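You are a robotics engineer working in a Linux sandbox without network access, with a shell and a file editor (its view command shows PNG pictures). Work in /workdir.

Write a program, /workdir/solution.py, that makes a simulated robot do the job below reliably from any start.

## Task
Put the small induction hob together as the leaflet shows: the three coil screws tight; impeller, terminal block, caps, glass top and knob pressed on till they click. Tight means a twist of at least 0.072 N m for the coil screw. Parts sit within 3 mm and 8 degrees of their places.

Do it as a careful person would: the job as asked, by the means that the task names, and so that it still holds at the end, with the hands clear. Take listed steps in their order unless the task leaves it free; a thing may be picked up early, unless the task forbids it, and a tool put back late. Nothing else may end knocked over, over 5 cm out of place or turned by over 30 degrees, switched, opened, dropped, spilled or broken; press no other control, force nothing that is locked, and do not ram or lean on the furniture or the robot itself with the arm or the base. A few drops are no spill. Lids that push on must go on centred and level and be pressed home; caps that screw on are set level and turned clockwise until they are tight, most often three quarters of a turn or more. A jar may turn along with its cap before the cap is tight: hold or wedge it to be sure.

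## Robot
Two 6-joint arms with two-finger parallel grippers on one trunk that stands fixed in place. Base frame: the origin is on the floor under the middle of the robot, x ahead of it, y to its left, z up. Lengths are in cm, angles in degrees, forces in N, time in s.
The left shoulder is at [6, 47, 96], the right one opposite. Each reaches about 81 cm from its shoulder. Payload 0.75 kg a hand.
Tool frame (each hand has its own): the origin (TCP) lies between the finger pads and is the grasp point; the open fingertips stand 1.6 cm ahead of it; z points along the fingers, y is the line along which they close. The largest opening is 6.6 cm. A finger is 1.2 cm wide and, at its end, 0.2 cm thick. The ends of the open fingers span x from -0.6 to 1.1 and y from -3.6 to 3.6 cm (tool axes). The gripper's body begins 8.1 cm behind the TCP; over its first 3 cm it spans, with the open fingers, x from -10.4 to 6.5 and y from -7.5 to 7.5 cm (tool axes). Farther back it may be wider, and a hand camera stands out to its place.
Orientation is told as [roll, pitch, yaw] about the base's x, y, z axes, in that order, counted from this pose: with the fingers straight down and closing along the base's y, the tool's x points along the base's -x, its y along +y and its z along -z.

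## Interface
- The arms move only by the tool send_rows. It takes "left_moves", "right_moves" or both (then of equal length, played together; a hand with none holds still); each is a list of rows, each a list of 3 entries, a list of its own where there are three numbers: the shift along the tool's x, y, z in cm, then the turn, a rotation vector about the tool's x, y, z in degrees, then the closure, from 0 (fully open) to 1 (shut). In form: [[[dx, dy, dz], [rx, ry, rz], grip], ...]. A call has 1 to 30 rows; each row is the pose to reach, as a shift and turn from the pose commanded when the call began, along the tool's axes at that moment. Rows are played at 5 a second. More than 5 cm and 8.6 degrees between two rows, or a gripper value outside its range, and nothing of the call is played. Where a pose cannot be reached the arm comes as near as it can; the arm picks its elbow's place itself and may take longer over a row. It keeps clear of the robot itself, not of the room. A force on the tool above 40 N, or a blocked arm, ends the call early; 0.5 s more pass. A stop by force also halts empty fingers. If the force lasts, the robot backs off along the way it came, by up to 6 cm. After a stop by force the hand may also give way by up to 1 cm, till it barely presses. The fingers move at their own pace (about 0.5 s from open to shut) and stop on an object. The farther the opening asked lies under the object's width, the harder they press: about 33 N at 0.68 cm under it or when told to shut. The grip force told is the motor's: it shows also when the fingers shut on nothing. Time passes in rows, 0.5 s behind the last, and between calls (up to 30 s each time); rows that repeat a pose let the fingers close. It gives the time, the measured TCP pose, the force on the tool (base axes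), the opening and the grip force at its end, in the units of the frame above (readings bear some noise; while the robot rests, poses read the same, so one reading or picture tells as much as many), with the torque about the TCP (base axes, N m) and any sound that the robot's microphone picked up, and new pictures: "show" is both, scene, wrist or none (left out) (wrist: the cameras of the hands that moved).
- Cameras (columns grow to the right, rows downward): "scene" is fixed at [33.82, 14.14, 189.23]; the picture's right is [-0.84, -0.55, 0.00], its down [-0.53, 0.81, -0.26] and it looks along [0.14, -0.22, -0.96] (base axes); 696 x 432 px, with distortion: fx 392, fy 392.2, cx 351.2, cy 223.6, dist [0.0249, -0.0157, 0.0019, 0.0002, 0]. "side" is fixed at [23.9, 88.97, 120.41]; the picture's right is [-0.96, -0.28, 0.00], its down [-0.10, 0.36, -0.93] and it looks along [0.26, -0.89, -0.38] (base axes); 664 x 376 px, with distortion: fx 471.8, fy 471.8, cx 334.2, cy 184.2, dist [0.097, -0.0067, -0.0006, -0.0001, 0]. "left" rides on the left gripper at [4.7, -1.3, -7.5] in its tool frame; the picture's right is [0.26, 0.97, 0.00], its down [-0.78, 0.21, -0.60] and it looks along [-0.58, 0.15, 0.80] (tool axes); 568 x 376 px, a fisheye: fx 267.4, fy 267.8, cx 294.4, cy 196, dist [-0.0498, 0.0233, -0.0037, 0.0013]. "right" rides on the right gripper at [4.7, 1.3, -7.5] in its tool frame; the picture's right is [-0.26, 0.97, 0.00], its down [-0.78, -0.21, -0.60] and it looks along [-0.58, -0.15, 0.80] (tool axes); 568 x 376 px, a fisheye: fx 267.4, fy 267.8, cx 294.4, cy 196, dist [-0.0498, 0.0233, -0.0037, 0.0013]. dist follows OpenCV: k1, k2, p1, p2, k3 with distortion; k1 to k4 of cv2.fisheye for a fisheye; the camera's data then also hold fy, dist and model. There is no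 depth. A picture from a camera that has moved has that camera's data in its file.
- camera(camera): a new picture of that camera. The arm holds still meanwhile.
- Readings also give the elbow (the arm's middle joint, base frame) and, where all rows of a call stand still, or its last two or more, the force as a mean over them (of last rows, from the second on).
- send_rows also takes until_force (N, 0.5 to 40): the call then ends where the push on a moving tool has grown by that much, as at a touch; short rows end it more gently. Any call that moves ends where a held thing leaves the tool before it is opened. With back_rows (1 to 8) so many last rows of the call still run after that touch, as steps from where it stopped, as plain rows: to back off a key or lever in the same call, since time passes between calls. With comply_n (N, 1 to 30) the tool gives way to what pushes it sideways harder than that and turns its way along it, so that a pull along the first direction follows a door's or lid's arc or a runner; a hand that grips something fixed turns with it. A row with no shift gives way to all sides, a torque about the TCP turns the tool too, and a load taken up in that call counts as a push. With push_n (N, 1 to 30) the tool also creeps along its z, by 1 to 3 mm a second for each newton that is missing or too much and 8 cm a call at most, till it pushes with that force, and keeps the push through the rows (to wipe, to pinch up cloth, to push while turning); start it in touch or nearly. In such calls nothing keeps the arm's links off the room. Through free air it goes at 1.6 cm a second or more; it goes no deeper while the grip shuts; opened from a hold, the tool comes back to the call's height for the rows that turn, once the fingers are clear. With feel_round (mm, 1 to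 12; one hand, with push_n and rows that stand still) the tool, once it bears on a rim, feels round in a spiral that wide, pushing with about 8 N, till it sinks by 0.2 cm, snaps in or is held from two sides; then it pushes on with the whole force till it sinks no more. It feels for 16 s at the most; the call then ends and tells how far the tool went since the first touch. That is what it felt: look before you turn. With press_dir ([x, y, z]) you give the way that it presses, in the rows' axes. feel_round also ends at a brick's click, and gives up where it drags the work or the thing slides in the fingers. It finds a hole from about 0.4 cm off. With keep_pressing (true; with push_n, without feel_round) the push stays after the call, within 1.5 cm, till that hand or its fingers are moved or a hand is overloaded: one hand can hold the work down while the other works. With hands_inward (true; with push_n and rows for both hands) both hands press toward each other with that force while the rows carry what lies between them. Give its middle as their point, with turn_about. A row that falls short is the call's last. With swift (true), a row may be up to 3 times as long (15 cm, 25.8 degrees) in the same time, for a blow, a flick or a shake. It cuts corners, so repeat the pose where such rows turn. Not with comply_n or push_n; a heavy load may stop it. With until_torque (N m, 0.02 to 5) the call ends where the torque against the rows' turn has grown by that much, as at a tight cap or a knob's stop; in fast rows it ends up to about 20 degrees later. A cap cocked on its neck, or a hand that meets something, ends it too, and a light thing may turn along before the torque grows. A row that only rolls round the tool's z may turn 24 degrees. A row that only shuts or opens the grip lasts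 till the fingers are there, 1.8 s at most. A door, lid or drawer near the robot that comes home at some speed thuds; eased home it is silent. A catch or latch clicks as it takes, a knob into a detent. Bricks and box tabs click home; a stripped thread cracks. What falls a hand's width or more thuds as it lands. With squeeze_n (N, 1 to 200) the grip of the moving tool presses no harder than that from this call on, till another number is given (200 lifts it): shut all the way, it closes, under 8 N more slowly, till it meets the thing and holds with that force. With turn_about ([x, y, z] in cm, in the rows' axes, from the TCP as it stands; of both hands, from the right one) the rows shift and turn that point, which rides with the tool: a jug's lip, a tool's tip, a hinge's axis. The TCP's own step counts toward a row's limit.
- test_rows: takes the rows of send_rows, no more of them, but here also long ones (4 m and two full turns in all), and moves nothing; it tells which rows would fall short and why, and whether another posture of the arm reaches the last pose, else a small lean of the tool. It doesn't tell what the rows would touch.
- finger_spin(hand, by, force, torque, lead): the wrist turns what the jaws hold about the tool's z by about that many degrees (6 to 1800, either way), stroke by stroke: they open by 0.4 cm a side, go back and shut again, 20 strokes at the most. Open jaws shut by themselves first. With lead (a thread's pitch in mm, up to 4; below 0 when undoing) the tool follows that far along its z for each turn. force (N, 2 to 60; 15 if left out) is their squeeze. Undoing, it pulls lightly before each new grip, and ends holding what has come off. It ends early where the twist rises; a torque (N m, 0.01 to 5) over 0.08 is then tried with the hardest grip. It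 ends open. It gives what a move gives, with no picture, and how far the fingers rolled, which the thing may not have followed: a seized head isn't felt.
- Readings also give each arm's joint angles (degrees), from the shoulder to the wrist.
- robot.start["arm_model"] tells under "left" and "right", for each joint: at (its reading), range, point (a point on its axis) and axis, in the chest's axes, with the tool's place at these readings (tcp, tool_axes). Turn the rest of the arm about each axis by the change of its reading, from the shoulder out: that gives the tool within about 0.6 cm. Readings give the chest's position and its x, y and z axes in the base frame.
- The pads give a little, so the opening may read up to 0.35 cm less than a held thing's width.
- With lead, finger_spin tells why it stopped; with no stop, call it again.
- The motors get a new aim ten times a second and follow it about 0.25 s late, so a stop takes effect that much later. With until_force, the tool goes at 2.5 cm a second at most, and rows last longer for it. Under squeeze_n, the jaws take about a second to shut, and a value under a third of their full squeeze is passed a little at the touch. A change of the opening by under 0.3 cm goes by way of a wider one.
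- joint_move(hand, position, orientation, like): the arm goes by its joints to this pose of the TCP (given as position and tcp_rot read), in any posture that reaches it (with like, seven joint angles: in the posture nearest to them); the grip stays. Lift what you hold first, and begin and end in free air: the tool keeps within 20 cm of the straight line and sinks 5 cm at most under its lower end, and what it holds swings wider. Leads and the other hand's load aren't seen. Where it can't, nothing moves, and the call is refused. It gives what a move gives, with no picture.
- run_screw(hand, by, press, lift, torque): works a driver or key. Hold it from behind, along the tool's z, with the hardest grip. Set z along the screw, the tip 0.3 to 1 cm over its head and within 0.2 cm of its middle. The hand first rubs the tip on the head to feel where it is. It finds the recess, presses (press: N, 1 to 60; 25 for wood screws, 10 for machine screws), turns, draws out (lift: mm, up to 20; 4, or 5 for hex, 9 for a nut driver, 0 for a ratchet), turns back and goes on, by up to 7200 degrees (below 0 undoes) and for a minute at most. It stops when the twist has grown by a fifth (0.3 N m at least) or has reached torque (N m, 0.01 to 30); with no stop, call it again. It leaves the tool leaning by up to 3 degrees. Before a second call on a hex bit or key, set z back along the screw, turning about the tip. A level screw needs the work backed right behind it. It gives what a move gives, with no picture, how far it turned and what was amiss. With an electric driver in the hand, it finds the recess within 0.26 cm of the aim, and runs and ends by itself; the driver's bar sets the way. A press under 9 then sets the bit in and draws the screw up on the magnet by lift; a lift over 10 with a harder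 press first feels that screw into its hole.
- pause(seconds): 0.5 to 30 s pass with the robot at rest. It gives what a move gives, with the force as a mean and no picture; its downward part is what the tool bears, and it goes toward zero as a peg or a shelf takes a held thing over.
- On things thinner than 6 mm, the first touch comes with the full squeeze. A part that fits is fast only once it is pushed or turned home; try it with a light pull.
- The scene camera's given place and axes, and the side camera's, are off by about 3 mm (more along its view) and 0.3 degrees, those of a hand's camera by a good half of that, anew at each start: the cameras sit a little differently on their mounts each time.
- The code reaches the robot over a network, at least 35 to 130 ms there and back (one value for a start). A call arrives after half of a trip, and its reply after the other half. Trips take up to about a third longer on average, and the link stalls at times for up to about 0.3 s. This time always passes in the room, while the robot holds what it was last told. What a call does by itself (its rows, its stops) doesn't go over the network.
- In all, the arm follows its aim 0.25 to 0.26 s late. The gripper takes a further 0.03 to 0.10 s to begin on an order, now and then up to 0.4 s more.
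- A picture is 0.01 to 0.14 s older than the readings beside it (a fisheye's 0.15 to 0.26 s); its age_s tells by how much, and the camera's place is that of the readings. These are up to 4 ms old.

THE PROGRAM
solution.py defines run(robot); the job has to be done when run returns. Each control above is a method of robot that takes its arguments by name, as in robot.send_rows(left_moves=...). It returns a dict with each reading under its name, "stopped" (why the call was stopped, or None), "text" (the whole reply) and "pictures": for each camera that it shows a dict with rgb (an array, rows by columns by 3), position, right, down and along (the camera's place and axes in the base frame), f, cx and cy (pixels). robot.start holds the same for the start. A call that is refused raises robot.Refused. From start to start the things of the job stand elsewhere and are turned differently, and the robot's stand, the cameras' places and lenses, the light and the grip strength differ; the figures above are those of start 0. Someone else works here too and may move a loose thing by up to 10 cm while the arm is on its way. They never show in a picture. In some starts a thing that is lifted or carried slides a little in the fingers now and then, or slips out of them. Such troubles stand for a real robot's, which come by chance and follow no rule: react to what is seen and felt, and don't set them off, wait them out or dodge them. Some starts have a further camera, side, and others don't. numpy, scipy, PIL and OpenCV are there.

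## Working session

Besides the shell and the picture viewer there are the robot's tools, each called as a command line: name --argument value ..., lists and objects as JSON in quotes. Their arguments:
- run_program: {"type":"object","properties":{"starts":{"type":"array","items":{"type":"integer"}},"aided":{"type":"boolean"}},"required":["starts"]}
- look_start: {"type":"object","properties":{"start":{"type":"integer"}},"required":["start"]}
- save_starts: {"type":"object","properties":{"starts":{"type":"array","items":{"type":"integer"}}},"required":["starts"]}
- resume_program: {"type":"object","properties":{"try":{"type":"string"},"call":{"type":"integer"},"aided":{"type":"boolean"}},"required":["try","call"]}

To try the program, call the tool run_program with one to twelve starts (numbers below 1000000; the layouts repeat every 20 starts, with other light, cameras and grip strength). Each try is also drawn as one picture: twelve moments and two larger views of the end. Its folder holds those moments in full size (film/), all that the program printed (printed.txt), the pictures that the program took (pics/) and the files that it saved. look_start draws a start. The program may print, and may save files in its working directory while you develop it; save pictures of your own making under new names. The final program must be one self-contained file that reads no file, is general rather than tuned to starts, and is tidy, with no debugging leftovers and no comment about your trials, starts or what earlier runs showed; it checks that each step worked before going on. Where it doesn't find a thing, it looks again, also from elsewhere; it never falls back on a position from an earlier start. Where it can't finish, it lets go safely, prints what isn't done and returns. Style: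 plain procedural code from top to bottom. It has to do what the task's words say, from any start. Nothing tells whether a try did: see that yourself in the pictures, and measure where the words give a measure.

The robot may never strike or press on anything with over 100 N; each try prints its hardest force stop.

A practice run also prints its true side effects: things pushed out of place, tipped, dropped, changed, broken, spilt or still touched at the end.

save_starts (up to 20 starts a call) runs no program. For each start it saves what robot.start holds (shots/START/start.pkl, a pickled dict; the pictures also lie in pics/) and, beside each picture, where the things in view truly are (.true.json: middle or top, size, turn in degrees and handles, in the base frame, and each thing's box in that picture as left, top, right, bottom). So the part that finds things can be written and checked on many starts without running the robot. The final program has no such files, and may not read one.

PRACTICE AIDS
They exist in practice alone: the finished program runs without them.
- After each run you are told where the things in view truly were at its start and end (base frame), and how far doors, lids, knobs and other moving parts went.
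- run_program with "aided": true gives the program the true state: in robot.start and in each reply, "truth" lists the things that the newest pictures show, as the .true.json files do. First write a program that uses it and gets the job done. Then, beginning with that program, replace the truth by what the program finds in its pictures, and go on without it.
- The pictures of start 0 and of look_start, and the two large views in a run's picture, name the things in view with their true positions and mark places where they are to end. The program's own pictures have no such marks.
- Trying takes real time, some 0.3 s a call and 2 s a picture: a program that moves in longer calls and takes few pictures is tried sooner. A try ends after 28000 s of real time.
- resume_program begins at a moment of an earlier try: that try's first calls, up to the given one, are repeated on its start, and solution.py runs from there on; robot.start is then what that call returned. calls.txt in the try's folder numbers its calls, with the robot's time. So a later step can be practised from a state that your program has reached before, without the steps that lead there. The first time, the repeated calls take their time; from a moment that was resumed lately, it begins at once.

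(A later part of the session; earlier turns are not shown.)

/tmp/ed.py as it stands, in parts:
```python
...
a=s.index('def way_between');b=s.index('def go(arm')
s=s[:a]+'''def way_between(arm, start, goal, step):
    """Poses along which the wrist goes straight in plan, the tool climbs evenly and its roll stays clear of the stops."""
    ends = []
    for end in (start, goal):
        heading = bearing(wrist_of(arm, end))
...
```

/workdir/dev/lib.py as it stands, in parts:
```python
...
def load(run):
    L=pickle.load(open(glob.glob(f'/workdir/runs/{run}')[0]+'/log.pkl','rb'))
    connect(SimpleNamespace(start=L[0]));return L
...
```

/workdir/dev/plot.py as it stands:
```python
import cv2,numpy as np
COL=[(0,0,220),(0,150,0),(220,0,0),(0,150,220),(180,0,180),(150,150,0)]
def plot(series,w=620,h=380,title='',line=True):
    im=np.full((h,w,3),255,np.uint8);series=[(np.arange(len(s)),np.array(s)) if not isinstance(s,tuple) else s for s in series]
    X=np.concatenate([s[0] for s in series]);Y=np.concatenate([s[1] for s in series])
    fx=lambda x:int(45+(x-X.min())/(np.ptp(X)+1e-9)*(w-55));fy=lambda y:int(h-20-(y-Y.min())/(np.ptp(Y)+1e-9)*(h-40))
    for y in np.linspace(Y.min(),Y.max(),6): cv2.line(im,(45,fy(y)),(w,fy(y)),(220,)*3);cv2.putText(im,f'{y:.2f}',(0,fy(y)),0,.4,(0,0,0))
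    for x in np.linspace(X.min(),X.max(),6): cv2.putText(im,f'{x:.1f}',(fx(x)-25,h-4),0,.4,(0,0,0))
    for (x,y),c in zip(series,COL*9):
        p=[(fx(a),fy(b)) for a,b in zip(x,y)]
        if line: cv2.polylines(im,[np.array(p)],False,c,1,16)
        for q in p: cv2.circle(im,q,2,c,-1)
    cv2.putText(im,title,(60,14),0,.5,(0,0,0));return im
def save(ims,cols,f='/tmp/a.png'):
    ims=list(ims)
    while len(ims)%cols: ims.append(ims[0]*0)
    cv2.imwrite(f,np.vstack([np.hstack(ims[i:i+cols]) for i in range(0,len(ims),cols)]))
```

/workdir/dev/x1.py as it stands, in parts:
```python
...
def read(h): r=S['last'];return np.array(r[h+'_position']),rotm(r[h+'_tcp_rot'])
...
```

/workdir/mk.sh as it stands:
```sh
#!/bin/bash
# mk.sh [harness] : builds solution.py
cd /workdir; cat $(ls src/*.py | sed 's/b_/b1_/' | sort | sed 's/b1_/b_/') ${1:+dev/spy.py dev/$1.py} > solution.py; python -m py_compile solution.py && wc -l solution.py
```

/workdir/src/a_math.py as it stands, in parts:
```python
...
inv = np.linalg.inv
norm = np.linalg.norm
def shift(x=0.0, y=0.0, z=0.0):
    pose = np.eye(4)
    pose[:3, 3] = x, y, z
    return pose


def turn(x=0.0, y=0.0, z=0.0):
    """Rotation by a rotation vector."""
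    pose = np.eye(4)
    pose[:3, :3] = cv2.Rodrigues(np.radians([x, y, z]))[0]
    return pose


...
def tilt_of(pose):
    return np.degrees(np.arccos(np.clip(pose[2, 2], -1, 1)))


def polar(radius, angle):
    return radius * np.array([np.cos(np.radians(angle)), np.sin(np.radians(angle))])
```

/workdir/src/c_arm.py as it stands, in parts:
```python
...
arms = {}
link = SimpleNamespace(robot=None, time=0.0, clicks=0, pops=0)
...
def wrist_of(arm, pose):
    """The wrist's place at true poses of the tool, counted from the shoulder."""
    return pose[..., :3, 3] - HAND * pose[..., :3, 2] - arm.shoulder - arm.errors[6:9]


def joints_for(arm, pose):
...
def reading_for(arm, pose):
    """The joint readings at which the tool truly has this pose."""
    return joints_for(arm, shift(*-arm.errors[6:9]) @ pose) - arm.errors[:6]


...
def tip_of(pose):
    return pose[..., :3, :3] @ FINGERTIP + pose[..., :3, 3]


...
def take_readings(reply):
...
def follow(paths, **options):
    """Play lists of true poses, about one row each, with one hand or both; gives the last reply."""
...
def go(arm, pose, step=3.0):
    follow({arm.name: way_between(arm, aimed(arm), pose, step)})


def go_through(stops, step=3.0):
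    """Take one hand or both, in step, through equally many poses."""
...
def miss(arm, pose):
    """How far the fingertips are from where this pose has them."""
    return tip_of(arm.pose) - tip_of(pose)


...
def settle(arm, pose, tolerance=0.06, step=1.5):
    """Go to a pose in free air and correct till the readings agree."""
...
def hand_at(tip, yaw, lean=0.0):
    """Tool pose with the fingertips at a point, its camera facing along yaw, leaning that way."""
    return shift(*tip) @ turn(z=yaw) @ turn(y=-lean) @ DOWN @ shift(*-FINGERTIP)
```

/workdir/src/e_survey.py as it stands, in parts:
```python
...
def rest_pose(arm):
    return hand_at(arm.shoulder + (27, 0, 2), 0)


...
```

```bash
cd /workdir && cat src/h_fit.py src/i_screws.py src/j_glass.py dev/spy.py dev/x5.py
```

```text
# ----------------------------------------------------------------------------
# Picking parts up and setting them in
# ----------------------------------------------------------------------------

def top_of(shape):
    return max(solid.z1 for solid in shape)


def refit_part(part, views, spread):
    before = part.pose
    support = refit(part, views, np.multiply(spread, (1, 1, 1, 1, 1, bool(KINDS[part.name].period) + 1e-4)), bench.things)
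    note("refit", part.name, round(support, 2), six_of(inv(before) @ part.pose))
    return support


def pick_up(part, way):
    """Take a part up; gives its pose in the tool's frame."""
    arm, grip = way.arm, way.grip
    arm.grip = closure(grip.opening)
    travel({arm.name: shift(z=3.5) @ part.pose @ way.take})
    if refit_part(part, [look(arm)], FLAT) < 0.4:
        raise Setback(f"the {part.name} is not where it was")
    goal = part.pose @ way.take
    settle(arm, shift(z=1.4) @ goal, 0.1)
    go(arm, shift(z=0.3) @ goal, 0.5)
    learn_lead(arm)
    go(arm, goal, 0.3)
    note("at grasp", miss(arm, goal), arm.force)
    if miss(arm, goal)[2] > 0.25:
        raise Setback(f"the fingers landed on the {part.name}")
    set_gap([arm], 0)
    note("closed", miss(arm, goal), arm.gap)
    if abs(arm.gap - grip.width) > 0.25:
        raise Setback(f"the fingers missed the {part.name}")
    held = shift(*-(miss(arm, goal) @ goal[:3, :3]) * (1, 0, 1)) @ inv(way.take)
    go(arm, shift(z=3) @ goal, 0.7)
    return held


def see_in_hand(part, held, view):
    """Correct a held part's pose in the tool's frame; it can shift and swing between the pads."""
    pivot = shift(*FINGERTIP - (0, 0, 0.4))

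    def arrange(numbers):
        part.pose = view.tool.pose @ pivot @ nudge(numbers) @ inv(pivot) @ held

    arrange(np.zeros(6))
    sightings = [sighting(view, part, bench.things)]
    loose = KINDS[part.name].period > 0
    numbers = adjust(sightings, arrange, (0.15, 0.03, 0.08, 0.3 + loose, 1 + 3 * loose, 0.01 + 2 * loose))
    note("in hand", round(support_of(sightings), 2), numbers)
    return inv(view.tool.pose) @ part.pose


def set_in(part, way, held, seat):
    """Bring a held part over its seat and lower it; gives how far it stays above."""
    arm, base = way.arm, bench.base
    held = held @ way.take @ inv(way.put)
    travel({arm.name: shift(z=4) @ base.pose @ seat @ inv(held)})
    views = []
    for height in (1.7, 1.4):
        view = look(arm)
        held = see_in_hand(part, held, view)
        views += blank_out([view], [part])
        confirm(base, views, 0.15)
        mark()
        goal = base.pose @ seat @ inv(held)
        settle(arm, shift(z=height) @ goal, 0.06 if height < 1.5 else 0.3)
    for height in (1.0, 0.7, 0.4, 0.15, -0.1):
        go(arm, shift(z=height) @ goal, 0.3)
        note("down", height, miss(arm, goal), arm.force)
        if miss(arm, goal)[2] > height + 0.22:
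            break
    part.pose = arm.pose @ held
    look(arm)
    return goal


def press(hands, forces):
    """Press down harder and harder till there is a click; gives whether there was."""
    clicks = link.clicks
    for force in forces:
        if link.clicks == clicks:
            for arm in hands:
                arm.load = np.array([0, 0, -force])
            follow({arm.name: [shift(z=min(miss(arm, aimed(arm))[2], 0) - 0.04) @ aimed(arm)] * 2 for arm in hands})
            note("press", force, *[tip_of(arm.pose) for arm in hands], *[arm.force for arm in hands], link.clicks - clicks)
    for arm in hands:
        arm.load = np.zeros(3)
    return link.clicks > clicks


def fit_part(name, place, how):
    part, seat = next_of(name, bench.things), shift(*place)
    ways = ways_to_fit(part, seat, bench.base.shape, lying_about())
    costs = costs_of(ways, part, seat, bench.base.pose[None], 0.3)
    if costs.min() == np.inf:
        raise Setback(f"no way to get the {name} to its seat")
    way = ways[costs.argmin()]
    note("----", name, way.arm.name, round(tilt_of(way.take @ DOWN)))
    goal = set_in(part, way, pick_up(part, way), seat)
    press([way.arm], (5, 10, 14, 18) if how == "click" else (3,))
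    note("seated", miss(way.arm, goal))
    let_go([way.arm], way.grip.opening)
    part.pose = bench.base.pose @ seat
    view = look(way.arm)
    confirm(bench.base, [view], 0.15)
    part.pose = bench.base.pose @ seat
    refit_part(part, [view], (0.05, 0.05, 0.3, 2, 2, 2))
    mark()
    bench.things = [thing for thing in bench.things if thing is not part]
    bench.base.shape = bench.base.shape + moved(part.shape, *place)


# ----------------------------------------------------------------------------
# The screwdriver
# ----------------------------------------------------------------------------

# The driver in the tool's frame when it is held from behind, and how far it is swung from there when it is picked up.
STRAIGHT = shift(z=BELLY + 0.5) @ turn(y=180) @ turn(z=90)
PICK_SWING = -42

# N m: where a screw begins to bite, and where it is surely tight.
SNUG, TIGHT = 0.06, 0.11


def swung(held, angle):
    """The held driver, swung between the pads about its widest place."""
    pivot = shift(*carry(held, (0, 0, BELLY)))
    return pivot @ turn(y=angle) @ inv(pivot) @ held


def see_driver(arm):
    """Correct the driver's pose in the hand; gives the view with the driver masked."""
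    view = look(arm)
    driver = thing_at(moved(UPRIGHT_DRIVER, 0, 0, -BELLY), view.tool.pose @ arm.held @ shift(z=BELLY))
    support = refit(driver, [view], (0.05, 0.15, 0.15, 3, 1, 1))
    arm.held = inv(view.tool.pose) @ driver.pose @ shift(z=-BELLY)
    note("driver", round(support, 2), arm.held[:3, 3], carry(arm.held, (0, 0, BELLY)))
    if support < 0.35:
        raise Setback("the screwdriver has shifted in the hand")
    return blank_out([view], [driver])[0]


def see_lying(driver, arm):
    """Correct the driver's place on the board by a close picture."""
    travel({arm.name: driver.pose @ hand_at((0, 0, 6), -90, -15)})
    lying = thing_at(UPRIGHT_DRIVER, driver.pose @ LYING)
    support = refit(lying, [look(arm)], (0.5, 0.08, 0.5, 0.7, 4, 0.5))
    note("lying", support, six_of(inv(driver.pose) @ lying.pose @ inv(LYING)))
    if support < 0.45:
        raise Setback("the screwdriver is not where it was")
    driver.pose = shift(z=driver.pose[2, 3] - level()) @ on_board(lying.pose @ inv(LYING))


def beside_board(pose):
    """The place on the table beyond the board's nearer end."""
    local = inv(bench.board.pose) @ pose
    local[1:3, 3] = np.sign(local[1, 3]) * (BOARD[0].hy + 7.5), BOARD[0].z0
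    return bench.board.pose @ local


def take_driver(arm, driver):
    """Pick the lying driver up by its handle, aslant."""
    arm.grip = closure(4.8)
    held = swung(STRAIGHT, PICK_SWING)
    see_lying(driver, arm)
    goal = driver.pose @ LYING @ inv(held)
    go(arm, shift(z=4) @ goal)
    settle(arm, shift(z=2.5) @ goal, 0.1)
    go(arm, goal, 0.6)
    set_gap([arm], 0)
    if abs(arm.gap - 3.35) > 0.3:
        raise Setback("the fingers missed the screwdriver")
    arm.held = held
    go(arm, shift(z=7) @ goal)


def straighten_driver(arm, driver):
    """Stand the held driver on its tip and swing the hand upright over it."""
    held, spot = arm.held, driver.pose @ shift(y=-1)
    go(arm, shift(z=2) @ spot @ inv(held))
    lower(arm, spot @ inv(held), 0.6)
    spot = shift(*carry(arm.pose, held[:3, 3])) @ turn(z=yaw_of(spot))
    arm.load = np.array([0, 0, -7])
    follow({arm.name: [spot @ inv(swung(STRAIGHT, angle)) for angle in np.linspace(PICK_SWING, 2, 16)]})
    arm.load, arm.held = np.zeros(3), swung(STRAIGHT, 2)
    go(arm, shift(z=1.5) @ aimed(arm), 0.6)
    see_driver(arm)


def move_driver(arm, driver, place):
    """Carry the lying driver to another place."""
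    take_driver(arm, driver)
    goal = place @ LYING @ inv(arm.held)
    go_through({arm.name: [shift(z=z) @ goal for z in (5, 1.5)]})
    lower(arm, goal, 0.6)
    driver.pose = place
    let_go([arm], 4.8)
    see_lying(driver, arm)


def lay_driver_down(arm, driver, place):
    """Set the upright driver's tip down at a place, and lower the handle so that it swings flat."""
    driver.pose = place
    last = driver.pose @ LYING @ inv(swung(STRAIGHT, PICK_SWING)) @ shift(*carry(STRAIGHT - arm.held, (0, 0, BELLY)))
    arc = [driver.pose @ shift(0, *polar(BELLY, rise) - polar(BELLY, 10)) @ inv(driver.pose) @ last for rise in np.linspace(50, 12, 14)]
    travel({arm.name: shift(z=2) @ arc[0]})
    go(arm, arc[0], 0.5)
    follow({arm.name: arc})
    let_go([arm], 4.8)
    see_lying(driver, arm)


def drive_screw(arm, place):
    """Run a screw down with quick strokes of the wrist till it bites, then with slow ones till it is tight."""
    head = np.add(place, (0, 0, 1.6))

    def pose_at(height, angle):
        point = carry(bench.base.pose, head)
        axis = turn(z=bearing(point - arm.shoulder)) @ turn(y=-driving_lean(arm, point))
        return shift(z=height) @ shift(*point) @ axis @ turn(z=angle) @ DOWN @ shift(*-arm.held[:3, 3])

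    travel({arm.name: pose_at(2, 135)})
    snug = False
    for _ in range(20):
        confirm(bench.base, [see_driver(arm)], 0.15)
        settle(arm, pose_at(0.7, 135), 0.1)
        depth = lower(arm, pose_at(0, 135), 0.1)
        note("touch", round(head[2] + depth, 2), miss(arm, pose_at(0, 135)), arm.force)
        if head[2] + depth > place[2] + 0.7:
            head[2] += min(depth, 0.1)
        stopped = roll(arm, 135, 4.5, until_torque=TIGHT) if snug else roll(arm, 270, until_torque=SNUG)
        note("rolled", snug, stopped, arm.q[5], arm.force)
        go(arm, shift(z=1.3) @ arm.pose, 0.5)
        if snug and stopped:
            return
        snug = stopped
        roll(arm, -135 - arm.aim[5])
    raise Setback("a screw does not get tight")


# ----------------------------------------------------------------------------
# The glass top, which takes both hands
# ----------------------------------------------------------------------------

GLASS_SEAT = shift(z=4.2)
KNOB_HOLE = (-12, -4.8, 2.55)

# Both hands lean in from outside, for only so do they reach the far handle.
CARRYING = {hand: hand_at((0.75, side * 12.7, 1.15), -side * 90, 40) for hand, side in (("left", 1), ("right", -1))}


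def carrying_strain(poses):
    return sum(strain(arms[hand], poses @ hold) for hand, hold in CARRYING.items())


def plan_closing():
    """Where the base and the glass have to stand for both hands to carry the one onto the other."""
    others = [thing for thing in lying_about() if thing is not bench.glass]
    stations = on_board(bench.home) @ pose_grid(np.arange(-8, 3, 0.5), np.arange(-10, 3, 0.5), range(-10, 11, 2))
    stations = stations[stands_firm(stations) & (room_for(BASE_PLAN, stations, others) > 0.6)]
    station = stations[(carrying_strain(stations @ GLASS_SEAT) + 0.6 * stations[:, 1, 3]).argmin()]
    base = thing_at([block(0, 0, 15.4, 13, 0, 5.3), drum(*KNOB_HOLE[:2], 1.5, 0, 8)], station)
    places = station @ pose_grid(range(-16, 0), range(26, 36), range(-50, 1, 5))
    places = places[(inside_board(places[:, :3, 3]) > 7) & (room_for(GLASS[:3], places, [base, *others]) > 0.6)]
    places = places[carrying_strain(places) < np.inf]
    for hold in CARRYING.values():
        places = places[clearance(places @ hold, 6.3, [base, *others]) > 0.1]
    if not len(places):
        raise Setback("there is no room to take the glass up")
    return station, places[carrying_strain(places).argmin()]


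def bear(holds, pose, step):
    go_through({hand: [pose @ hold] for hand, hold in holds.items()}, step)
    return carry(felt_pose(holds) - pose, KNOB_HOLE)


def steady(holds, pose):
    """Bring the carried glass to a pose and correct till the readings agree at the hole for the knob."""
    for attempt in range(12):
        error = bear(holds, pose, 0.5)
        note("steady", error, *[miss(arm, aimed(arm)) for arm in arms.values()], *[arm.force for arm in arms.values()])
        if norm(error * (1, 1, 0.4)) < 0.05 * (1 + attempt / 8):
            break
        for arm in arms.values():
            learn_lead(arm)


def fit_glass():
    base, glass, hands = bench.base, bench.glass, list(arms.values())
    for arm in hands:
        arm.grip = closure(6.3)
    travel({hand: shift(z=4) @ base.pose @ GLASS_SEAT @ hold for hand, hold in CARRYING.items()})
    confirm(base, [look(arm) for arm in hands])
    mark()
    keep("before")
    holds = take_hold(glass, CARRYING, 6.3, 4.95)
    start, seat = on_board(glass.pose), on_board(base.pose) @ GLASS_SEAT
    [look(arm) for arm in hands]
    look()
    for arm in hands:
        arm.load = np.array([0, 0, 3.0])
    bear(holds, shift(z=10) @ start, 1)
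    follow({hand: shift(z=10) @ track([start, seat]) @ hold for hand, hold in holds.items()})
    for height in (4, 2.3):
        steady(holds, shift(z=height) @ seat)
        glass.pose = felt_pose(holds)
        [look(arm) for arm in hands]
        look()
    keep("hover")
    for height in np.arange(2, -0.4, -0.3):
        error = bear(holds, shift(z=height) @ seat, 0.3)
        note("down", round(height, 1), error, *[miss(arm, aimed(arm)) for arm in arms.values()], *[arm.force for arm in arms.values()])
        if error[2] > 0.3:
            break
    glass.pose = felt_pose(holds)
    [look(arm) for arm in hands]
    look()
    if height < 0.4:
        press(hands, (5, 10, 14, 18, 22))
    let_go(hands, 6.3)
    [look(arm) for arm in hands]


import pickle,time
np.set_printoptions(suppress=True,linewidth=200,precision=2)
LOG=[];TAG=['']
class Spy:
    def __init__(s,r): s.r=r;s.start=r.start;s.Refused=r.Refused;s.last=r.start;s.note('start',{},r.start)
    def note(s,n,kw,r):
        if 'time' in r: s.last=r
        d={k:v for k,v in {**s.last,**r}.items() if k!='pictures'};d['pictures']={c:dict(p) for c,p in (r.get('pictures') or {}).items()};d['tag']=TAG[0];d['call']=n;d['kw']={k:v for k,v in kw.items() if 'moves' not in k}
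        d['aim']={h:a.aim.copy() for h,a in arms.items() if hasattr(a,'aim')};d['cmd']={h:a.command for h,a in arms.items()};LOG.append(d)
        x=' | '.join(l for l in r['text'].split('\n') if not any(l.startswith(k) for k in ('time','left_','right_','chest','left joints allow','right joints allow')))
        if x and n not in('camera','start'): note('>>',x[:300])
        return r
    def __getattr__(s,n): return lambda **kw:s.note(n,kw,getattr(s.r,n)(**kw))
def say(a,t=''): print(len(LOG)-1,t,'t',link.time,'tip',carry(a.pose,FINGERTIP),'miss',miss(a,aimed(a)),'F',a.force,'gap',a.gap,a.grip_force)
import os,traceback,sys,types
_m=sys.modules['kit']=types.ModuleType('kit');_m.Solid=Solid;Solid.__module__='kit'
def keep(name):
    n=len(LOG)-1+BASECALL[0];pickle.dump((n,arms,vars(bench)),open(f'state_{name}.pkl','wb'));note('STATE',name,time.strftime('%H:%M:%S'),'cpu',round(time.process_time()))
BASECALL=[0]
def recall(path):
    _recall(path)
    for a in arms.values(): vars(a).setdefault("held",None)
    for t in bench.things:
        if t is not bench.base: t.shape=KINDS[t.name].shape
def _recall(path):
    n,a,b=pickle.load(open(path,'rb'));arms.update(a);vars(bench).update(b);BASECALL[0]=n
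_look=look;VIEWS=[]
def look(arm=None):
    v=_look(arm);VIEWS.append(dict(i=len(LOG)-1,t=link.time,hand=arm and arm.name,errors={h:a.errors for h,a in arms.items()},mounts={h:a.mount for h,a in arms.items()},board=bench.board and bench.board.pose,things=[(t.name,t.pose) for t in bench.things],solids=bench.base and list(bench.base.shape)));return v
def note(*words): print(round(link.time), f"c{len(LOG)-1+BASECALL[0]} v{len(VIEWS) - 1}", *[' '.join(str(round(w,2) if isinstance(w,float) else w).split()) for w in words], file=open("notes.txt", "a"))
def mark(): VIEWS[-1]['after']=[(t.name,t.pose) for t in bench.things]
def run(robot):
    spy=Spy(robot);link.robot=spy
    try:
        if RESUME: recall(RESUME);take_readings(robot.start)
        else: connect(spy)
        main()
    except Setback as e: print('SETBACK',e);note(traceback.format_exc())
    finally: pickle.dump(LOG,open('log.pkl','wb'));pickle.dump(VIEWS,open('views.pkl','wb'))
RESUME=None
def main():
    survey();keep('survey');note(*[f'{t.name[:7]} {t.sureness:.2f} {t.pose[:2,3].round(1)}' for t in bench.things],*[a.errors for a in arms.values()])
    put_glass_aside()
    S=STEPS[5:8]
    for s,st in zip(S,plan_stations(S)): move_base(st);fit_part(*s)
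    d=next_of('screwdriver',bench.things);move_driver(arms['left'],d,beside_board(d.pose));keep('parked')
    st,pl=plan_closing();note(six_of(st),six_of(pl));move_base(st);move_glass(pl);fit_glass()
```

```bash
cd /workdir; ls dev; cat dev/lib.py dev/show.py
```

```text
screw: M4 pitch .07, 5.6-5.7 turns from first contact (tip z 3.5) to seat (3.1); head d.8 h.35. Fingers turn it down OK (own 300deg strokes); slip torque ~0.1?? caps pop ("heard: pop") when shaft is knocked. base collision: square corners 14.5x12, top 5.0.
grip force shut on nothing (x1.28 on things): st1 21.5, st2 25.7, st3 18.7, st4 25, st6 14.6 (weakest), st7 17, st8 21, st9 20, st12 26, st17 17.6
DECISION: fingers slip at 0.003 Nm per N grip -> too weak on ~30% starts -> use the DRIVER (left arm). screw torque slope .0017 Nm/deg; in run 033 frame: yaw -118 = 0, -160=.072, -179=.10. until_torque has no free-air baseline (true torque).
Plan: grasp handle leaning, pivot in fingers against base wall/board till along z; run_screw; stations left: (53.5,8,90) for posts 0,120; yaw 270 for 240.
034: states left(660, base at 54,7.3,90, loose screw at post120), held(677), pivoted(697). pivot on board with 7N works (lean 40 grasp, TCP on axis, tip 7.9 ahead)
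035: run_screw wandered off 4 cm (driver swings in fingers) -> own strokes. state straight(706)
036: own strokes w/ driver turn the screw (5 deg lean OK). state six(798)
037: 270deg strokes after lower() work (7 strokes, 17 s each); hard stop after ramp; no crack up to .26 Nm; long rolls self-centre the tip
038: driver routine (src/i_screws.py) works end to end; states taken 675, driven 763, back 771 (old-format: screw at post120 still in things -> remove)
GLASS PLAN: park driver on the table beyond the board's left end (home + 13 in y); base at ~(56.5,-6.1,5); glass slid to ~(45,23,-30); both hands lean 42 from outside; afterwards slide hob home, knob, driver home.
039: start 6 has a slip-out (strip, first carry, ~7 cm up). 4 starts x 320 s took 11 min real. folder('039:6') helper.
b_old.py
ba.py
cal17.pkl
calls.py
cals0.pkl
cals1.pkl
cals10.pkl
cals18.pkl
cam.py
data
e1.py
e2.py
e3.py
e4.py
e5.py
e6.py
e7.py
e8.py
e9.py
fing.py
g17.py
geo.py
joints.py
kba.py
kba2.py
kin.py
lib.py
masks.pkl
mont.py
orth.py
plot.py
screws.py
shapefit.py
show.py
spy.py
t_cal.py
t_cal2.py
t_driver.py
t_find.py
t_lid.py
t_plan.py
t_plan2.py
t_plan3.py
t_shape.py
t_shape2.py
t_shape3.py
t_true.py
x0.py
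x1.py
x2.py
x3.py
x4.py
x5.py
x6.py
x7.py
# loads the program's sources for offline work
import sys,glob,pickle,time
sys.path.insert(0,'/workdir/dev')
from plot import save,plot
for _f in sorted(glob.glob('/workdir/src/*.py'),key=lambda f:f.replace('b_','b1')): exec(compile(open(_f).read(),_f,'exec'))
np.set_printoptions(suppress=True,linewidth=200,precision=2)
def bgr(v,gain=1.4): return (255*(np.asarray(v.lens['rgb'])[...,::-1]/255)**(1/gain)).astype(np.uint8)
def overlay(v,ss,scale=2,mask=True):
    im=cv2.resize(bgr(v),None,fx=scale,fy=scale,interpolation=cv2.INTER_CUBIC)
    if mask: cv2.drawContours(im,[c*scale for c in cv2.findContours(v.free.astype(np.uint8),cv2.RETR_LIST,1)[0]],-1,(255,255,0),1)
    for s in ss:
        if len(s[2]):
            sup=edge_offsets(*s,1.2)[2]
            for u,k in zip(project(v,carry(s[1].pose,s[2][:,:3])),sup): cv2.circle(im,tuple(((u+.5)*scale-.5).round().astype(int)),1,(0,255,0) if k>.4 else (255,0,255),-1)
    return im[::-1,::-1].copy() if v.arm else im
def load(run):
    L=pickle.load(open(glob.glob(f'/workdir/runs/{run}')[0]+'/log.pkl','rb'))
    connect(SimpleNamespace(start=L[0]));return L
def view_at(L,i):
    d=L[i];take_readings(d);c=list(d['pictures'])[0];return view_of(d['pictures'][c],arms.get(c))
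TRUE=[('board',BOARD,55.77,-1.5,0),('base',BASE,59,-1.5,0),('glass',GLASS,59.2,27.5,0),('coil',COIL,64.3,-25.5,1),('module',MODULE,49.8,-23.5,1),('strip',STRIP,39.8,-1.5,1),('fan',FAN_FRAME,69.8,-41.5,0),('impeller',IMPELLER,60.3,-41.5,0),('terminal',TERMINAL,46.8,-34,0),('baffle',BAFFLE,46.8,-41.5,0),('holder',HOLDER,52.8,-43.5,0),('sensor',SENSOR,40.8,-32.5,.1),('knob',KNOB,40.8,-39,0)]+[('spring',SPRING,52.8,y,0) for y in(-34.5,-39)]+[('screw',SCREW,40.8,y,0) for y in(-17.5,-21.5,-25.5)]+[('cap',CAP,39.8,y,0) for y in(15,19.4,23.8,28.2)]
def true_things(): return [SimpleNamespace(name=n,shape=s,pose=shift(x,y,75.2+z)) for n,s,x,y,z in TRUE]
def sub(f,a,b):
    f='/workdir/src/'+f if '/' not in f else f
    s=open(f).read();assert a in s,(f,a);open(f,'w').write(s.replace(a,b))
def found(st='18'):
    L=load('016_start'+st);E,T=pickle.load(open(f'/workdir/dev/data/found{st}.pkl','rb'))
    D=shift(59,-1.5,75.2)@inv(T[1][1])
    bench.things=[thing_at(KINDS[n].shape,shift(*(D@p)[:3,3]),n) for n,p in T];bench.glass,bench.base=bench.things[:2];bench.home=bench.base.pose
    bench.board=thing_at(BOARD,shift(55.77,-1.5,75.2));bench.rests=[thing_at(KINDS[t.name].rest,t.pose) for t in bench.things if KINDS[t.name].rest]
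import types
_m=sys.modules['kit']=types.ModuleType('kit');_m.Solid=Solid;Solid.__module__='kit'
def state(run,name):
    load('016_start1');n,a,b=pickle.load(open(folder(run)+f'/state_{name}.pkl','rb'));arms.update(a);vars(bench).update(b);return n
def folder(run): return sorted(glob.glob('/workdir/runs/'+run.replace(':','_start')+'*'))[0]
# show.py RUN cols size zoom idx... : crops round the fingertips with the model's edges; size 0 = whole
exec(open('/workdir/dev/lib.py').read())
def recorded(run):
    global L,VW
    L=pickle.load(open(folder(run)+'/log.pkl','rb'));VW=pickle.load(open(folder(run)+'/views.pkl','rb'));load('016_start1')
def get(k,after=True):
    d=VW[k]
    for h,a in arms.items(): a.errors=d['errors'][h];a.mount=d['mounts'][h]
    v=view_at(L,d['i']);bench.board=thing_at(BOARD,d['board'])
    bench.things=[thing_at(KINDS[t[0]].shape,t[1],t[0]) for t in (d.get('after',d['things']) if after else d['things'])]
    for t in bench.things:
        if t.name=='glass top': bench.glass=t
        if t.name=='base':
            bench.base=t
            if isinstance(d.get('solids'),list): t.shape=d['solids']
    return v
def crop(v,k,size,zoom,marks=True,at=None):
    im=overlay(v,[sighting(v,t,bench.things) for t in bench.things] if marks else [],zoom,False)
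    if size:
        u=project(v,carry(v.tool.pose,(.8,0,3)) if at is None else at);u=(np.array(v.image.shape[1::-1])-1-u)*zoom
        im=cv2.getRectSubPix(im,(int(size*zoom),int(size*zoom*.8)),tuple(u))
    cv2.putText(im,str(k),(5,22),0,.7,(0,255,255),2);return im
if __name__=='__main__' and len(sys.argv)>4 and 'show' in sys.argv[0]:
    recorded(sys.argv[1]);ims=[]
    for a in sys.argv[5:]:
        k=int(a.strip('n'));ims.append(crop(get(k),k,int(sys.argv[3]),int(sys.argv[4]),'n' not in a))
    save(ims,int(sys.argv[2]))
def cal026():
    recorded('026');V=[get(k) for k in range(len(VW))];E,B,P=pickle.load(open('/workdir/dev/data/cal026.pkl','rb'))
    set_errors(np.r_[E['left'],E['right']],V);bench.board.pose=B
    for t,p in zip(bench.things,P): t.pose=p
    for v in V: mask_view(v)
    return V
```

```bash
cd /workdir && cat > dev/x6.py <<'EOF'
RESUME=None
def by_wrist(arm, pose, stuck):
    pivot = shift(*tip_of(pose))
    def tilted(angles):
        return pivot @ turn(*angles) @ inv(pivot) @ pose
    return tilted(least_squares(lambda a: np.r_[(reading_for(arm, tilted(a)) - arm.q)[stuck], 0.02 * a], (0, 0)).x)
def creep(arm, pose, stuck, learn=0.6):
    short = np.clip(arm.aim - arm.q, -0.8, 0.8); short[stuck]=0
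    arm.lead_fix = np.clip(0.97 * arm.lead_fix + short * learn/0.6*(0.2 + 0.4 * np.array([1 - arm.edge, arm.edge])), -1.5, 1.5)
    arm.aim = arm.q; arm.edge[stuck] = 0.5
    follow({arm.name: [by_wrist(arm, pose, stuck)]})
def main():
    arm=arms['right'];go(arms['left'],rest_pose(arms['left']));R=[]
    rng=np.random.default_rng(int(abs(arm.q[0])*1000))
    for trial in range(8):
        r=(38,45,50,53,55,56,57,58)[trial];b=rng.uniform(0,50);lean=rng.choice([0,14,25]);yaw=b+rng.uniform(-60,60)
        g=hand_at((0,0,84),yaw,lean);w=wrist_of(arm,g);g=shift(*polar(r,b)-w[:2])@g
        for v in range(4):
            arm.lead_fix=FIX[v]
            go_through({'right':[shift(-6,rng.uniform(-5,5),9)@g,shift(z=9)@g,shift(*rng.normal(0,.15,2),3.5)@g]});t=link.time;M=[]
            if v==0:
                settle(arm,shift(z=1.4)@g);M.append(miss(arm,shift(z=1.4)@g))
                for h in(1,.7,.4,0): go(arm,shift(z=h)@g,.3);M.append(miss(arm,shift(z=h)@g))
            elif v==1:
                go(arm,shift(z=1.4)@g,1.5);M.append(miss(arm,shift(z=1.4)@g))
                for h in(1,.7,.4,0): go(arm,shift(z=h)@g,.3);M.append(miss(arm,shift(z=h)@g))
            else:
                st=[0,2] if v==2 else [2]
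                go(arm,shift(z=2.2)@g,1.5)
                for h in(1.8,1.4,1,.7,.4,0): creep(arm,shift(z=h)@g,st);M.append(miss(arm,shift(z=h)@g))
            FIX[v]=arm.lead_fix
            R.append((r,v,link.time-t,np.array(M[-5:])@turn(z=b)[:3,:3],tilt_of(inv(g)@arm.pose)))
    pickle.dump(R,open('res.pkl','wb'))
FIX=[np.zeros((2,6)) for _ in range(4)]
EOF
./mk.sh x6
```

```text
1873 solution.py
```

run_program --starts '[1,10]' --aided true

```text
start 1: the program ran to its end; ended at 361 s after 260 calls; force stops 0; side effects: none; picture: runs/042_start1/film.png
truly, at the start (base frame, cm): cooling fan frame middle [69.8, -41.5, 76.0], turned -90.0 degrees; green power module middle [49.8, -23.5, 77.1], turned -90.0 degrees; key and display strip middle [39.8, -1.5, 78.1], turned -90.0 degrees; touch key spring middle [52.8, -34.5, 76.0], turned -90.0 degrees; touch key spring middle [52.8, -39.0, 76.0], turned -90.0 degrees; air baffle middle [46.8, -41.5, 76.3], turned -90.0 degrees; induction coil middle [65.4, -25.5, 76.8], turned -90.0 degrees; sensor holder middle [52.8, -43.5, 75.9], turned -90.0 degrees; heat sensor middle [40.8, -32.5, 76.0], turned -90.0 degrees; fan impeller middle [60.3, -41.5, 75.9], turned -90.0 degrees; red retaining cap middle [39.8, 15.0, 75.8], turned -90.0 degrees; red retaining cap middle [39.8, 19.4, 75.8], turned -90.0 degrees; red retaining cap middle [39.8, 23.8, 75.8], turned -90.0 degrees; red retaining cap middle [39.8, 28.2, 75.8], turned -90.0 degrees; mains terminal block middle [46.8, -34.0, 76.0], turned -90.0 degrees; coil screw middle [40.8, -17.5, 75.8], turned -90.0 degrees
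truly, at the end (base frame, cm): cooling fan frame middle [69.8, -41.5, 76.0], turned -90.0 degrees; green power module middle [49.8, -23.5, 77.1], turned -90.0 degrees; key and display strip middle [39.8, -1.5, 78.1], turned -90.0 degrees; touch key spring middle [52.8, -34.5, 76.0], turned -90.0 degrees; touch key spring middle [52.8, -39.0, 76.0], turned -90.0 degrees; air baffle middle [46.8, -41.5, 76.3], turned -90.0 degrees; induction coil middle [65.4, -25.5, 76.8], turned -90.0 degrees; sensor holder middle [52.8, -43.5, 75.9], turned -90.0 degrees; heat sensor middle [40.8, -32.5, 76.0], turned -90.0 degrees; fan impeller middle [60.3, -41.5, 75.9], turned -90.0 degrees; red retaining cap middle [39.8, 15.0, 75.8], turned -90.0 degrees; red retaining cap middle [39.8, 19.4, 75.8], turned -90.0 degrees; red retaining cap middle [39.8, 23.8, 75.8], turned -90.0 degrees; red retaining cap middle [39.8, 28.2, 75.8], turned -90.0 degrees; mains terminal block middle [46.8, -34.0, 76.0], turned -90.0 degrees; coil screw middle [40.8, -17.5, 75.8], turned -90.0 degrees

start 10: the program ran to its end; ended at 367 s after 252 calls; force stops 0; side effects: none; picture: runs/042_start10/film.png
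truly, at the start (base frame, cm): cooling fan frame middle [69.8, -41.5, 76.0], turned -90.0 degrees; green power module middle [49.8, -23.5, 77.1], turned -90.0 degrees; key and display strip middle [39.8, -1.5, 78.1], turned -90.0 degrees; touch key spring middle [52.8, -34.5, 76.0], turned -90.0 degrees; touch key spring middle [52.8, -39.0, 76.0], turned -90.0 degrees; air baffle middle [46.8, -41.5, 76.3], turned -90.0 degrees; induction coil middle [65.4, -25.5, 76.8], turned -90.0 degrees; sensor holder middle [52.8, -43.5, 75.9], turned -90.0 degrees; heat sensor middle [40.8, -32.5, 76.0], turned -90.0 degrees; fan impeller middle [60.3, -41.5, 75.9], turned -90.0 degrees; red retaining cap middle [39.8, 15.0, 75.8], turned -90.0 degrees; red retaining cap middle [39.8, 19.4, 75.8], turned -90.0 degrees; red retaining cap middle [39.8, 23.8, 75.8], turned -90.0 degrees; red retaining cap middle [39.8, 28.2, 75.8], turned -90.0 degrees; mains terminal block middle [46.8, -34.0, 76.0], turned -90.0 degrees; coil screw middle [40.8, -17.5, 75.8], turned -90.0 degrees
truly, at the end (base frame, cm): cooling fan frame middle [69.8, -41.5, 76.0], turned -90.0 degrees; green power module middle [49.8, -23.5, 77.1], turned -90.0 degrees; key and display strip middle [39.8, -1.5, 78.1], turned -90.0 degrees; touch key spring middle [52.8, -34.5, 76.0], turned -90.0 degrees; touch key spring middle [52.8, -39.0, 76.0], turned -90.0 degrees; air baffle middle [46.8, -41.5, 76.3], turned -90.0 degrees; induction coil middle [65.4, -25.5, 76.8], turned -90.0 degrees; sensor holder middle [52.8, -43.5, 75.9], turned -90.0 degrees; heat sensor middle [40.8, -32.5, 76.0], turned -90.0 degrees; fan impeller middle [60.3, -41.5, 75.9], turned -90.0 degrees; red retaining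 cap middle [39.8, 15.0, 75.8], turned -90.0 degrees; red retaining cap middle [39.8, 19.4, 75.8], turned -90.0 degrees; red retaining cap middle [39.8, 23.8, 75.8], turned -90.0 degrees; red retaining cap middle [39.8, 28.2, 75.8], turned -90.0 degrees; mains terminal block middle [46.8, -34.0, 76.0], turned -90.0 degrees; coil screw middle [40.8, -17.5, 75.8], turned -90.0 degrees
```

```bash
cd /workdir && cat > dev/e10.py <<'EOF'
import pickle,glob,sys,numpy as np
np.set_printoptions(suppress=True,linewidth=200,precision=2)
R=[r for f in glob.glob(f'/workdir/runs/{sys.argv[1]}*/res.pkl') for r in pickle.load(open(f,'rb'))]
for v in sorted({r[1] for r in R}):
    for lo,hi in((0,54),(54,60)):
        S=[r for r in R if r[1]==v and lo<r[0]<hi];M=np.array([r[3] for r in S])
        print(v,lo,'t',round(np.mean([r[2] for r in S]),1),'rms',np.sqrt((M[:,2:]**2).mean((0,1))),'mean',M[:,2:].mean((0,1)),'max',abs(M[:,2:]).max((0,1)),'tilt',round(max(r[4] for r in S),1))
EOF
python dev/e10.py 042
```

```text
0 0 t 9.0 rms [0.08 0.07 0.1 ] mean [-0.05 -0.01 -0.05] max [0.25 0.14 0.19] tilt 0.5
0 54 t 10.8 rms [0.09 0.07 0.15] mean [-0.04  0.01 -0.08] max [0.25 0.15 0.42] tilt 0.5
1 0 t 6.9 rms [0.18 0.12 0.26] mean [-0.17  0.04 -0.24] max [0.27 0.17 0.54] tilt 0.7
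1 54 t 7.0 rms [0.24 0.13 0.51] mean [-0.24 -0.03 -0.47] max [0.35 0.22 0.98] tilt 0.8
2 0 t 6.2 rms [0.07 0.05 0.07] mean [ 0.   -0.02  0.02] max [0.14 0.11 0.16] tilt 1.4
2 54 t 6.2 rms [0.1  0.04 0.2 ] mean [-0.03 -0.   -0.06] max [0.2  0.12 0.41] tilt 1.6
3 0 t 6.2 rms [0.1  0.08 0.12] mean [ 0.02 -0.01  0.03] max [0.24 0.17 0.25] tilt 2.0
3 54 t 6.2 rms [0.1  0.05 0.15] mean [-0.02  0.   -0.04] max [0.29 0.12 0.4 ] tilt 1.6
```

```bash
cd /workdir && cat dev/joints.py; cat > /tmp/j.py <<'EOF'
exec(open('/workdir/dev/lib.py').read())
L=load('042_start1');a=arms['right'];pq=None;pc=None
for i,d in enumerate(L):
    if i<190 or i>232: continue
    take_readings(d);c=joints_for(a,d['cmd']['right'])
    if pq is not None: print(i,'z %.2f r %.1f'%(tip_of(a.pose)[2],norm(wrist_of(a,a.pose))),'dcmd',(c-pc)[:5],'dq',(a.q-pq)[:5],'c-q',(c-a.q)[:5])
    pq=a.q;pc=c
EOF
python /tmp/j.py | sed 's/  */ /g'
```

```text
# joints.py RUN hand from to
exec(open('/workdir/dev/show.py').read())
recorded(sys.argv[1]);h=sys.argv[2];get(len(VW)-1);q0=c0=None
for i in range(int(sys.argv[3]),min(int(sys.argv[4])+1,len(L))):
    take_readings(L[i]);a=arms[h]
    if L[i]['cmd'][h] is None: continue
    c=joints_for(a,L[i]['cmd'][h]);J=[0,1,2,4]
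    if q0 is not None: print(i,L[i]['time'],'dq',(a.q-q0)[J],'dc',(c-c0)[J],'lead',(c-a.q)[J],'short',(L[i]['aim'][h]-a.q)[J],'miss',tip_of(a.pose)-tip_of(true_pose(a,L[i]['aim'][h])),round(norm(wrist_of(a,a.pose)),1))
    q0,c0=a.q,c
191 z 84.34 r 57.3 dcmd [ 0.01 0.31 0.13 -0.12 0.12] dq [ 0.18 0.47 -0.07 -0.28 0.27] c-q [ 0.04 -0.45 -0.4 0.03 0.13]
192 z 84.10 r 57.2 dcmd [-0.39 0.39 -0.09 0.41 -0.43] dq [-0.16 0.15 0.15 0.12 -0.73] c-q [-0.19 -0.21 -0.64 0.33 0.42]
193 z 87.08 r 58.4 dcmd [28.47 1.24 -7.44 -6.42 -7.41] dq [28.2 1.3 -7.12 -6.09 -7.51] c-q [ 0.09 -0.27 -0.96 -0. 0.52]
194 z 85.16 r 57.8 dcmd [-0.36 0.01 4.02 -0.11 -4.02] dq [-0.23 0.06 3.57 -0.03 -3.66] c-q [-0.04 -0.32 -0.52 -0.08 0.16]
195 z 85.31 r 58.0 dcmd [ 0.27 0.09 -1.05 0.28 0.47] dq [ 0.09 0.54 -1.36 0.27 1.04] c-q [ 0.14 -0.77 -0.21 -0.08 -0.42]
196 z 85.51 r 58.0 dcmd [-0.07 -2.2 0.84 -0.26 -0.37] dq [ 0.06 -0.44 0.53 -0.18 -0.45] c-q [ 0. -2.52 0.1 -0.16 -0.34]
197 z 85.38 r 57.9 dcmd [-0.19 1.04 0.08 0.03 -0.11] dq [-0.1 -0.17 0.58 -0.09 -0.37] c-q [-0.09 -1.31 -0.4 -0.04 -0.08]
198 z 85.35 r 57.9 dcmd [ 0.07 1.01 -0.6 0.17 0.09] dq [-0.01 0.08 -0.03 0.1 -0.54] c-q [-0.01 -0.38 -0.97 0.03 0.55]
199 z 85.24 r 57.9 dcmd [ 0.09 0.08 -0.26 0. 0.45] dq [ 0.02 0.14 -0.16 0.09 0.64] c-q [ 0.05 -0.45 -1.07 -0.05 0.36]
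200 z 85.57 r 58.0 dcmd [ 0.01 -0.67 -0.14 -0.17 0.04] dq [ 0.05 -0.04 -0.53 -0.37 0.52] c-q [ 0.01 -1.09 -0.67 0.15 -0.12]
201 z 85.22 r 57.9 dcmd [-0.18 0.59 0.69 0.18 -0.39] dq [-0.07 -0.01 0.67 0.42 -0.75] c-q [-0.1 -0.49 -0.66 -0.09 0.24]
202 z 85.36 r 58.0 dcmd [ 0.07 0.09 -0.61 -0.05 0.17] dq [ 0.03 0.17 -0.61 -0.06 0.59] c-q [-0.06 -0.56 -0.65 -0.07 -0.17]
203 z 84.85 r 57.8 dcmd [ 0. 0.17 0.87 -0.02 -0.62] dq [-0.03 0.09 0.82 0.07 -1.07] c-q [-0.03 -0.48 -0.6 -0.16 0.27]
204 z 84.69 r 57.8 dcmd [-0. 0.14 0.31 -0.02 -0.44] dq [ 0.02 -0.05 0.44 -0.02 -0.61] c-q [-0.05 -0.29 -0.73 -0.16 0.43]
205 z 84.57 r 57.8 dcmd [ 0. 0.12 0.35 -0.02 -0.47] dq [ 0.02 0.19 -0.11 -0.05 -0.16] c-q [-0.06 -0.36 -0.27 -0.13 0.13]
206 z 84.17 r 57.7 dcmd [-0. 0.22 0.35 -0.02 -0.57] dq [-0.02 -0.01 0.79 -0.03 -0.78] c-q [-0.04 -0.13 -0.7 -0.12 0.34]
207 z 87.08 r 58.3 dcmd [ 0.32 -1.16 -3.6 -0.02 5.26] dq [ 0.12 -0.84 -4.08 0.05 5.62] c-q [ 0.16 -0.45 -0.23 -0.19 -0.03]
208 z 85.14 r 58.0 dcmd [-0.47 0.6 2.88 -0.1 -3.47] dq [-0.16 0.83 2.15 -0.28 -2.87] c-q [-0.16 -0.67 0.51 -0.01 -0.63]
209 z 84.71 r 57.9 dcmd [-0. 0.18 0.41 -0.02 -0.58] dq [ 0.03 0.09 0.65 -0.13 -0.69] c-q [-0.19 -0.58 0.26 0.09 -0.52]
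210 z 84.25 r 57.8 dcmd [ 0. 0.13 0.36 -0.02 -0.48] dq [-0.03 0.13 0.61 0.07 -0.56] c-q [-0.16 -0.59 0.02 0. -0.44]
211 z 84.06 r 57.8 dcmd [-0. 0.15 0.29 -0.02 -0.44] dq [ 0.04 0.21 -0.03 -0.09 -0.26] c-q [-0.21 -0.65 0.33 0.07 -0.62]
212 z 83.60 r 57.7 dcmd [ 0. 0.18 0.41 -0.03 -0.59] dq [-0.04 0.18 0.54 -0. -0.73] c-q [-0.17 -0.65 0.2 0.05 -0.47]
213 z 86.82 r 58.2 dcmd [ 0.47 -1.74 -3.55 0.16 5.37] dq [ 0.14 -1.51 -3.38 0.47 5.28] c-q [ 0.16 -0.87 0.02 -0.26 -0.39]
214 z 85.93 r 58.1 dcmd [-0.47 0.75 1.06 -0.05 -1.81] dq [-0.18 0.54 0.71 -0.13 -1.54] c-q [-0.14 -0.67 0.37 -0.18 -0.65]
215 z 85.67 r 58.1 dcmd [ 0.14 0.28 -0.89 0.56 -0.45] dq [ 0.02 0.17 0.21 0.44 -0.81] c-q [-0.02 -0.56 -0.73 -0.05 -0.3 ]
216 z 85.42 r 58.1 dcmd [ 0.02 0.27 0.24 -0.46 -0.34] dq [-0.04 0.32 -0.1 -0.43 -0.25] c-q [ 0.04 -0.61 -0.39 -0.09 -0.39]
217 z 85.29 r 58.0 dcmd [-0.04 0.39 -0.05 0.43 -0.15] dq [ 0.05 -0.02 0.36 0.24 -0.9 ] c-q [-0.05 -0.2 -0.81 0.09 0.36]
218 z 84.55 r 58.0 dcmd [ 0.06 0.41 0.3 -0.39 0. ] dq [-0.03 0.61 0.11 0.04 0.26] c-q [ 0.04 -0.4 -0.62 -0.34 0.11]
219 z 84.51 r 58.0 dcmd [-0.04 0.16 0.18 -0.02 -0.3 ] dq [ 0.01 0. 0.1 -0. -0.33] c-q [-0.01 -0.25 -0.54 -0.35 0.13]
220 z 83.96 r 58.0 dcmd [ 0.01 0.44 0.07 -0.1 -0.25] dq [-0. 0.57 -0.09 -0.23 -0.05] c-q [ 0.01 -0.38 -0.38 -0.22 -0.07]
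221 z 86.84 r 58.1 dcmd [-0.22 -2.69 -0.92 0.14 3.36] dq [-0.19 -2.49 -0.75 0.08 3.12] c-q [-0.03 -0.58 -0.55 -0.16 0.17]
222 z 85.92 r 58.0 dcmd [ 0.38 0.72 1.12 -0.07 -1.82] dq [ 0.2 0.34 1.17 -0.18 -1.77] c-q [ 0.16 -0.2 -0.6 -0.05 0.12]
223 z 85.63 r 58.0 dcmd [ 0.03 0.11 0.09 0.23 -0.93] dq [ 0.1 0.34 -0.01 0.04 -0.91] c-q [ 0.09 -0.43 -0.49 0.14 0.1 ]
224 z 85.10 r 58.0 dcmd [-0.27 0.26 0.04 0.01 -0.21] dq [-0.08 0.52 -0.09 0.16 0.27] c-q [-0.11 -0.69 -0.36 -0.01 -0.38]
225 z 85.00 r 58.0 dcmd [ 0.12 0.26 -0.1 -0.29 -0.38] dq [ 0.01 0.07 0.1 -0.05 -0.48] c-q [-0.01 -0.5 -0.56 -0.24 -0.28]
226 z 84.83 r 57.9 dcmd [ 0.05 0.29 0.08 -0.07 -0.29] dq [-0. 0.16 0.04 0.04 -0.33] c-q [ 0.05 -0.37 -0.52 -0.36 -0.24]
227 z 84.56 r 57.9 dcmd [ 0.05 0.37 0.04 -0.1 -0.18] dq [ 0.01 0.23 0.14 -0.16 -0.63] c-q [ 0.09 -0.23 -0.62 -0.3 0.2 ]
228 z 83.60 r 57.9 dcmd [-0. 0.44 0.14 -0.01 0.12] dq [ 0.02 0.87 -0.03 -0.25 0.72] c-q [ 0.07 -0.66 -0.45 -0.06 -0.4 ]
229 z 87.50 r 59.5 dcmd [-23.62 2.31 -12.86 6.46 21.93] dq [-23.66 2.2 -12.64 6.35 21.89] c-q [ 0.11 -0.54 -0.67 0.06 -0.36]
230 z 85.27 r 59.0 dcmd [-0.33 -1.75 4.86 0. -4.2 ] dq [-0.13 -0.16 4.56 -0.07 -4.62] c-q [-0.09 -2.13 -0.38 0.12 0.06]
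231 z 85.31 r 59.0 dcmd [ 0.11 -0.57 0.05 0.1 -0.03] dq [ 0.02 -0.11 0.14 0.28 0.12] c-q [ 0.01 -2.59 -0.46 -0.06 -0.1 ]
232 z 86.12 r 59.1 dcmd [ 0.04 -0.06 -0.4 -0.08 -0.14] dq [-0. -0.35 -0.87 -0.11 0.22] c-q [ 0.05 -2.3 0. -0.03 -0.46]
```

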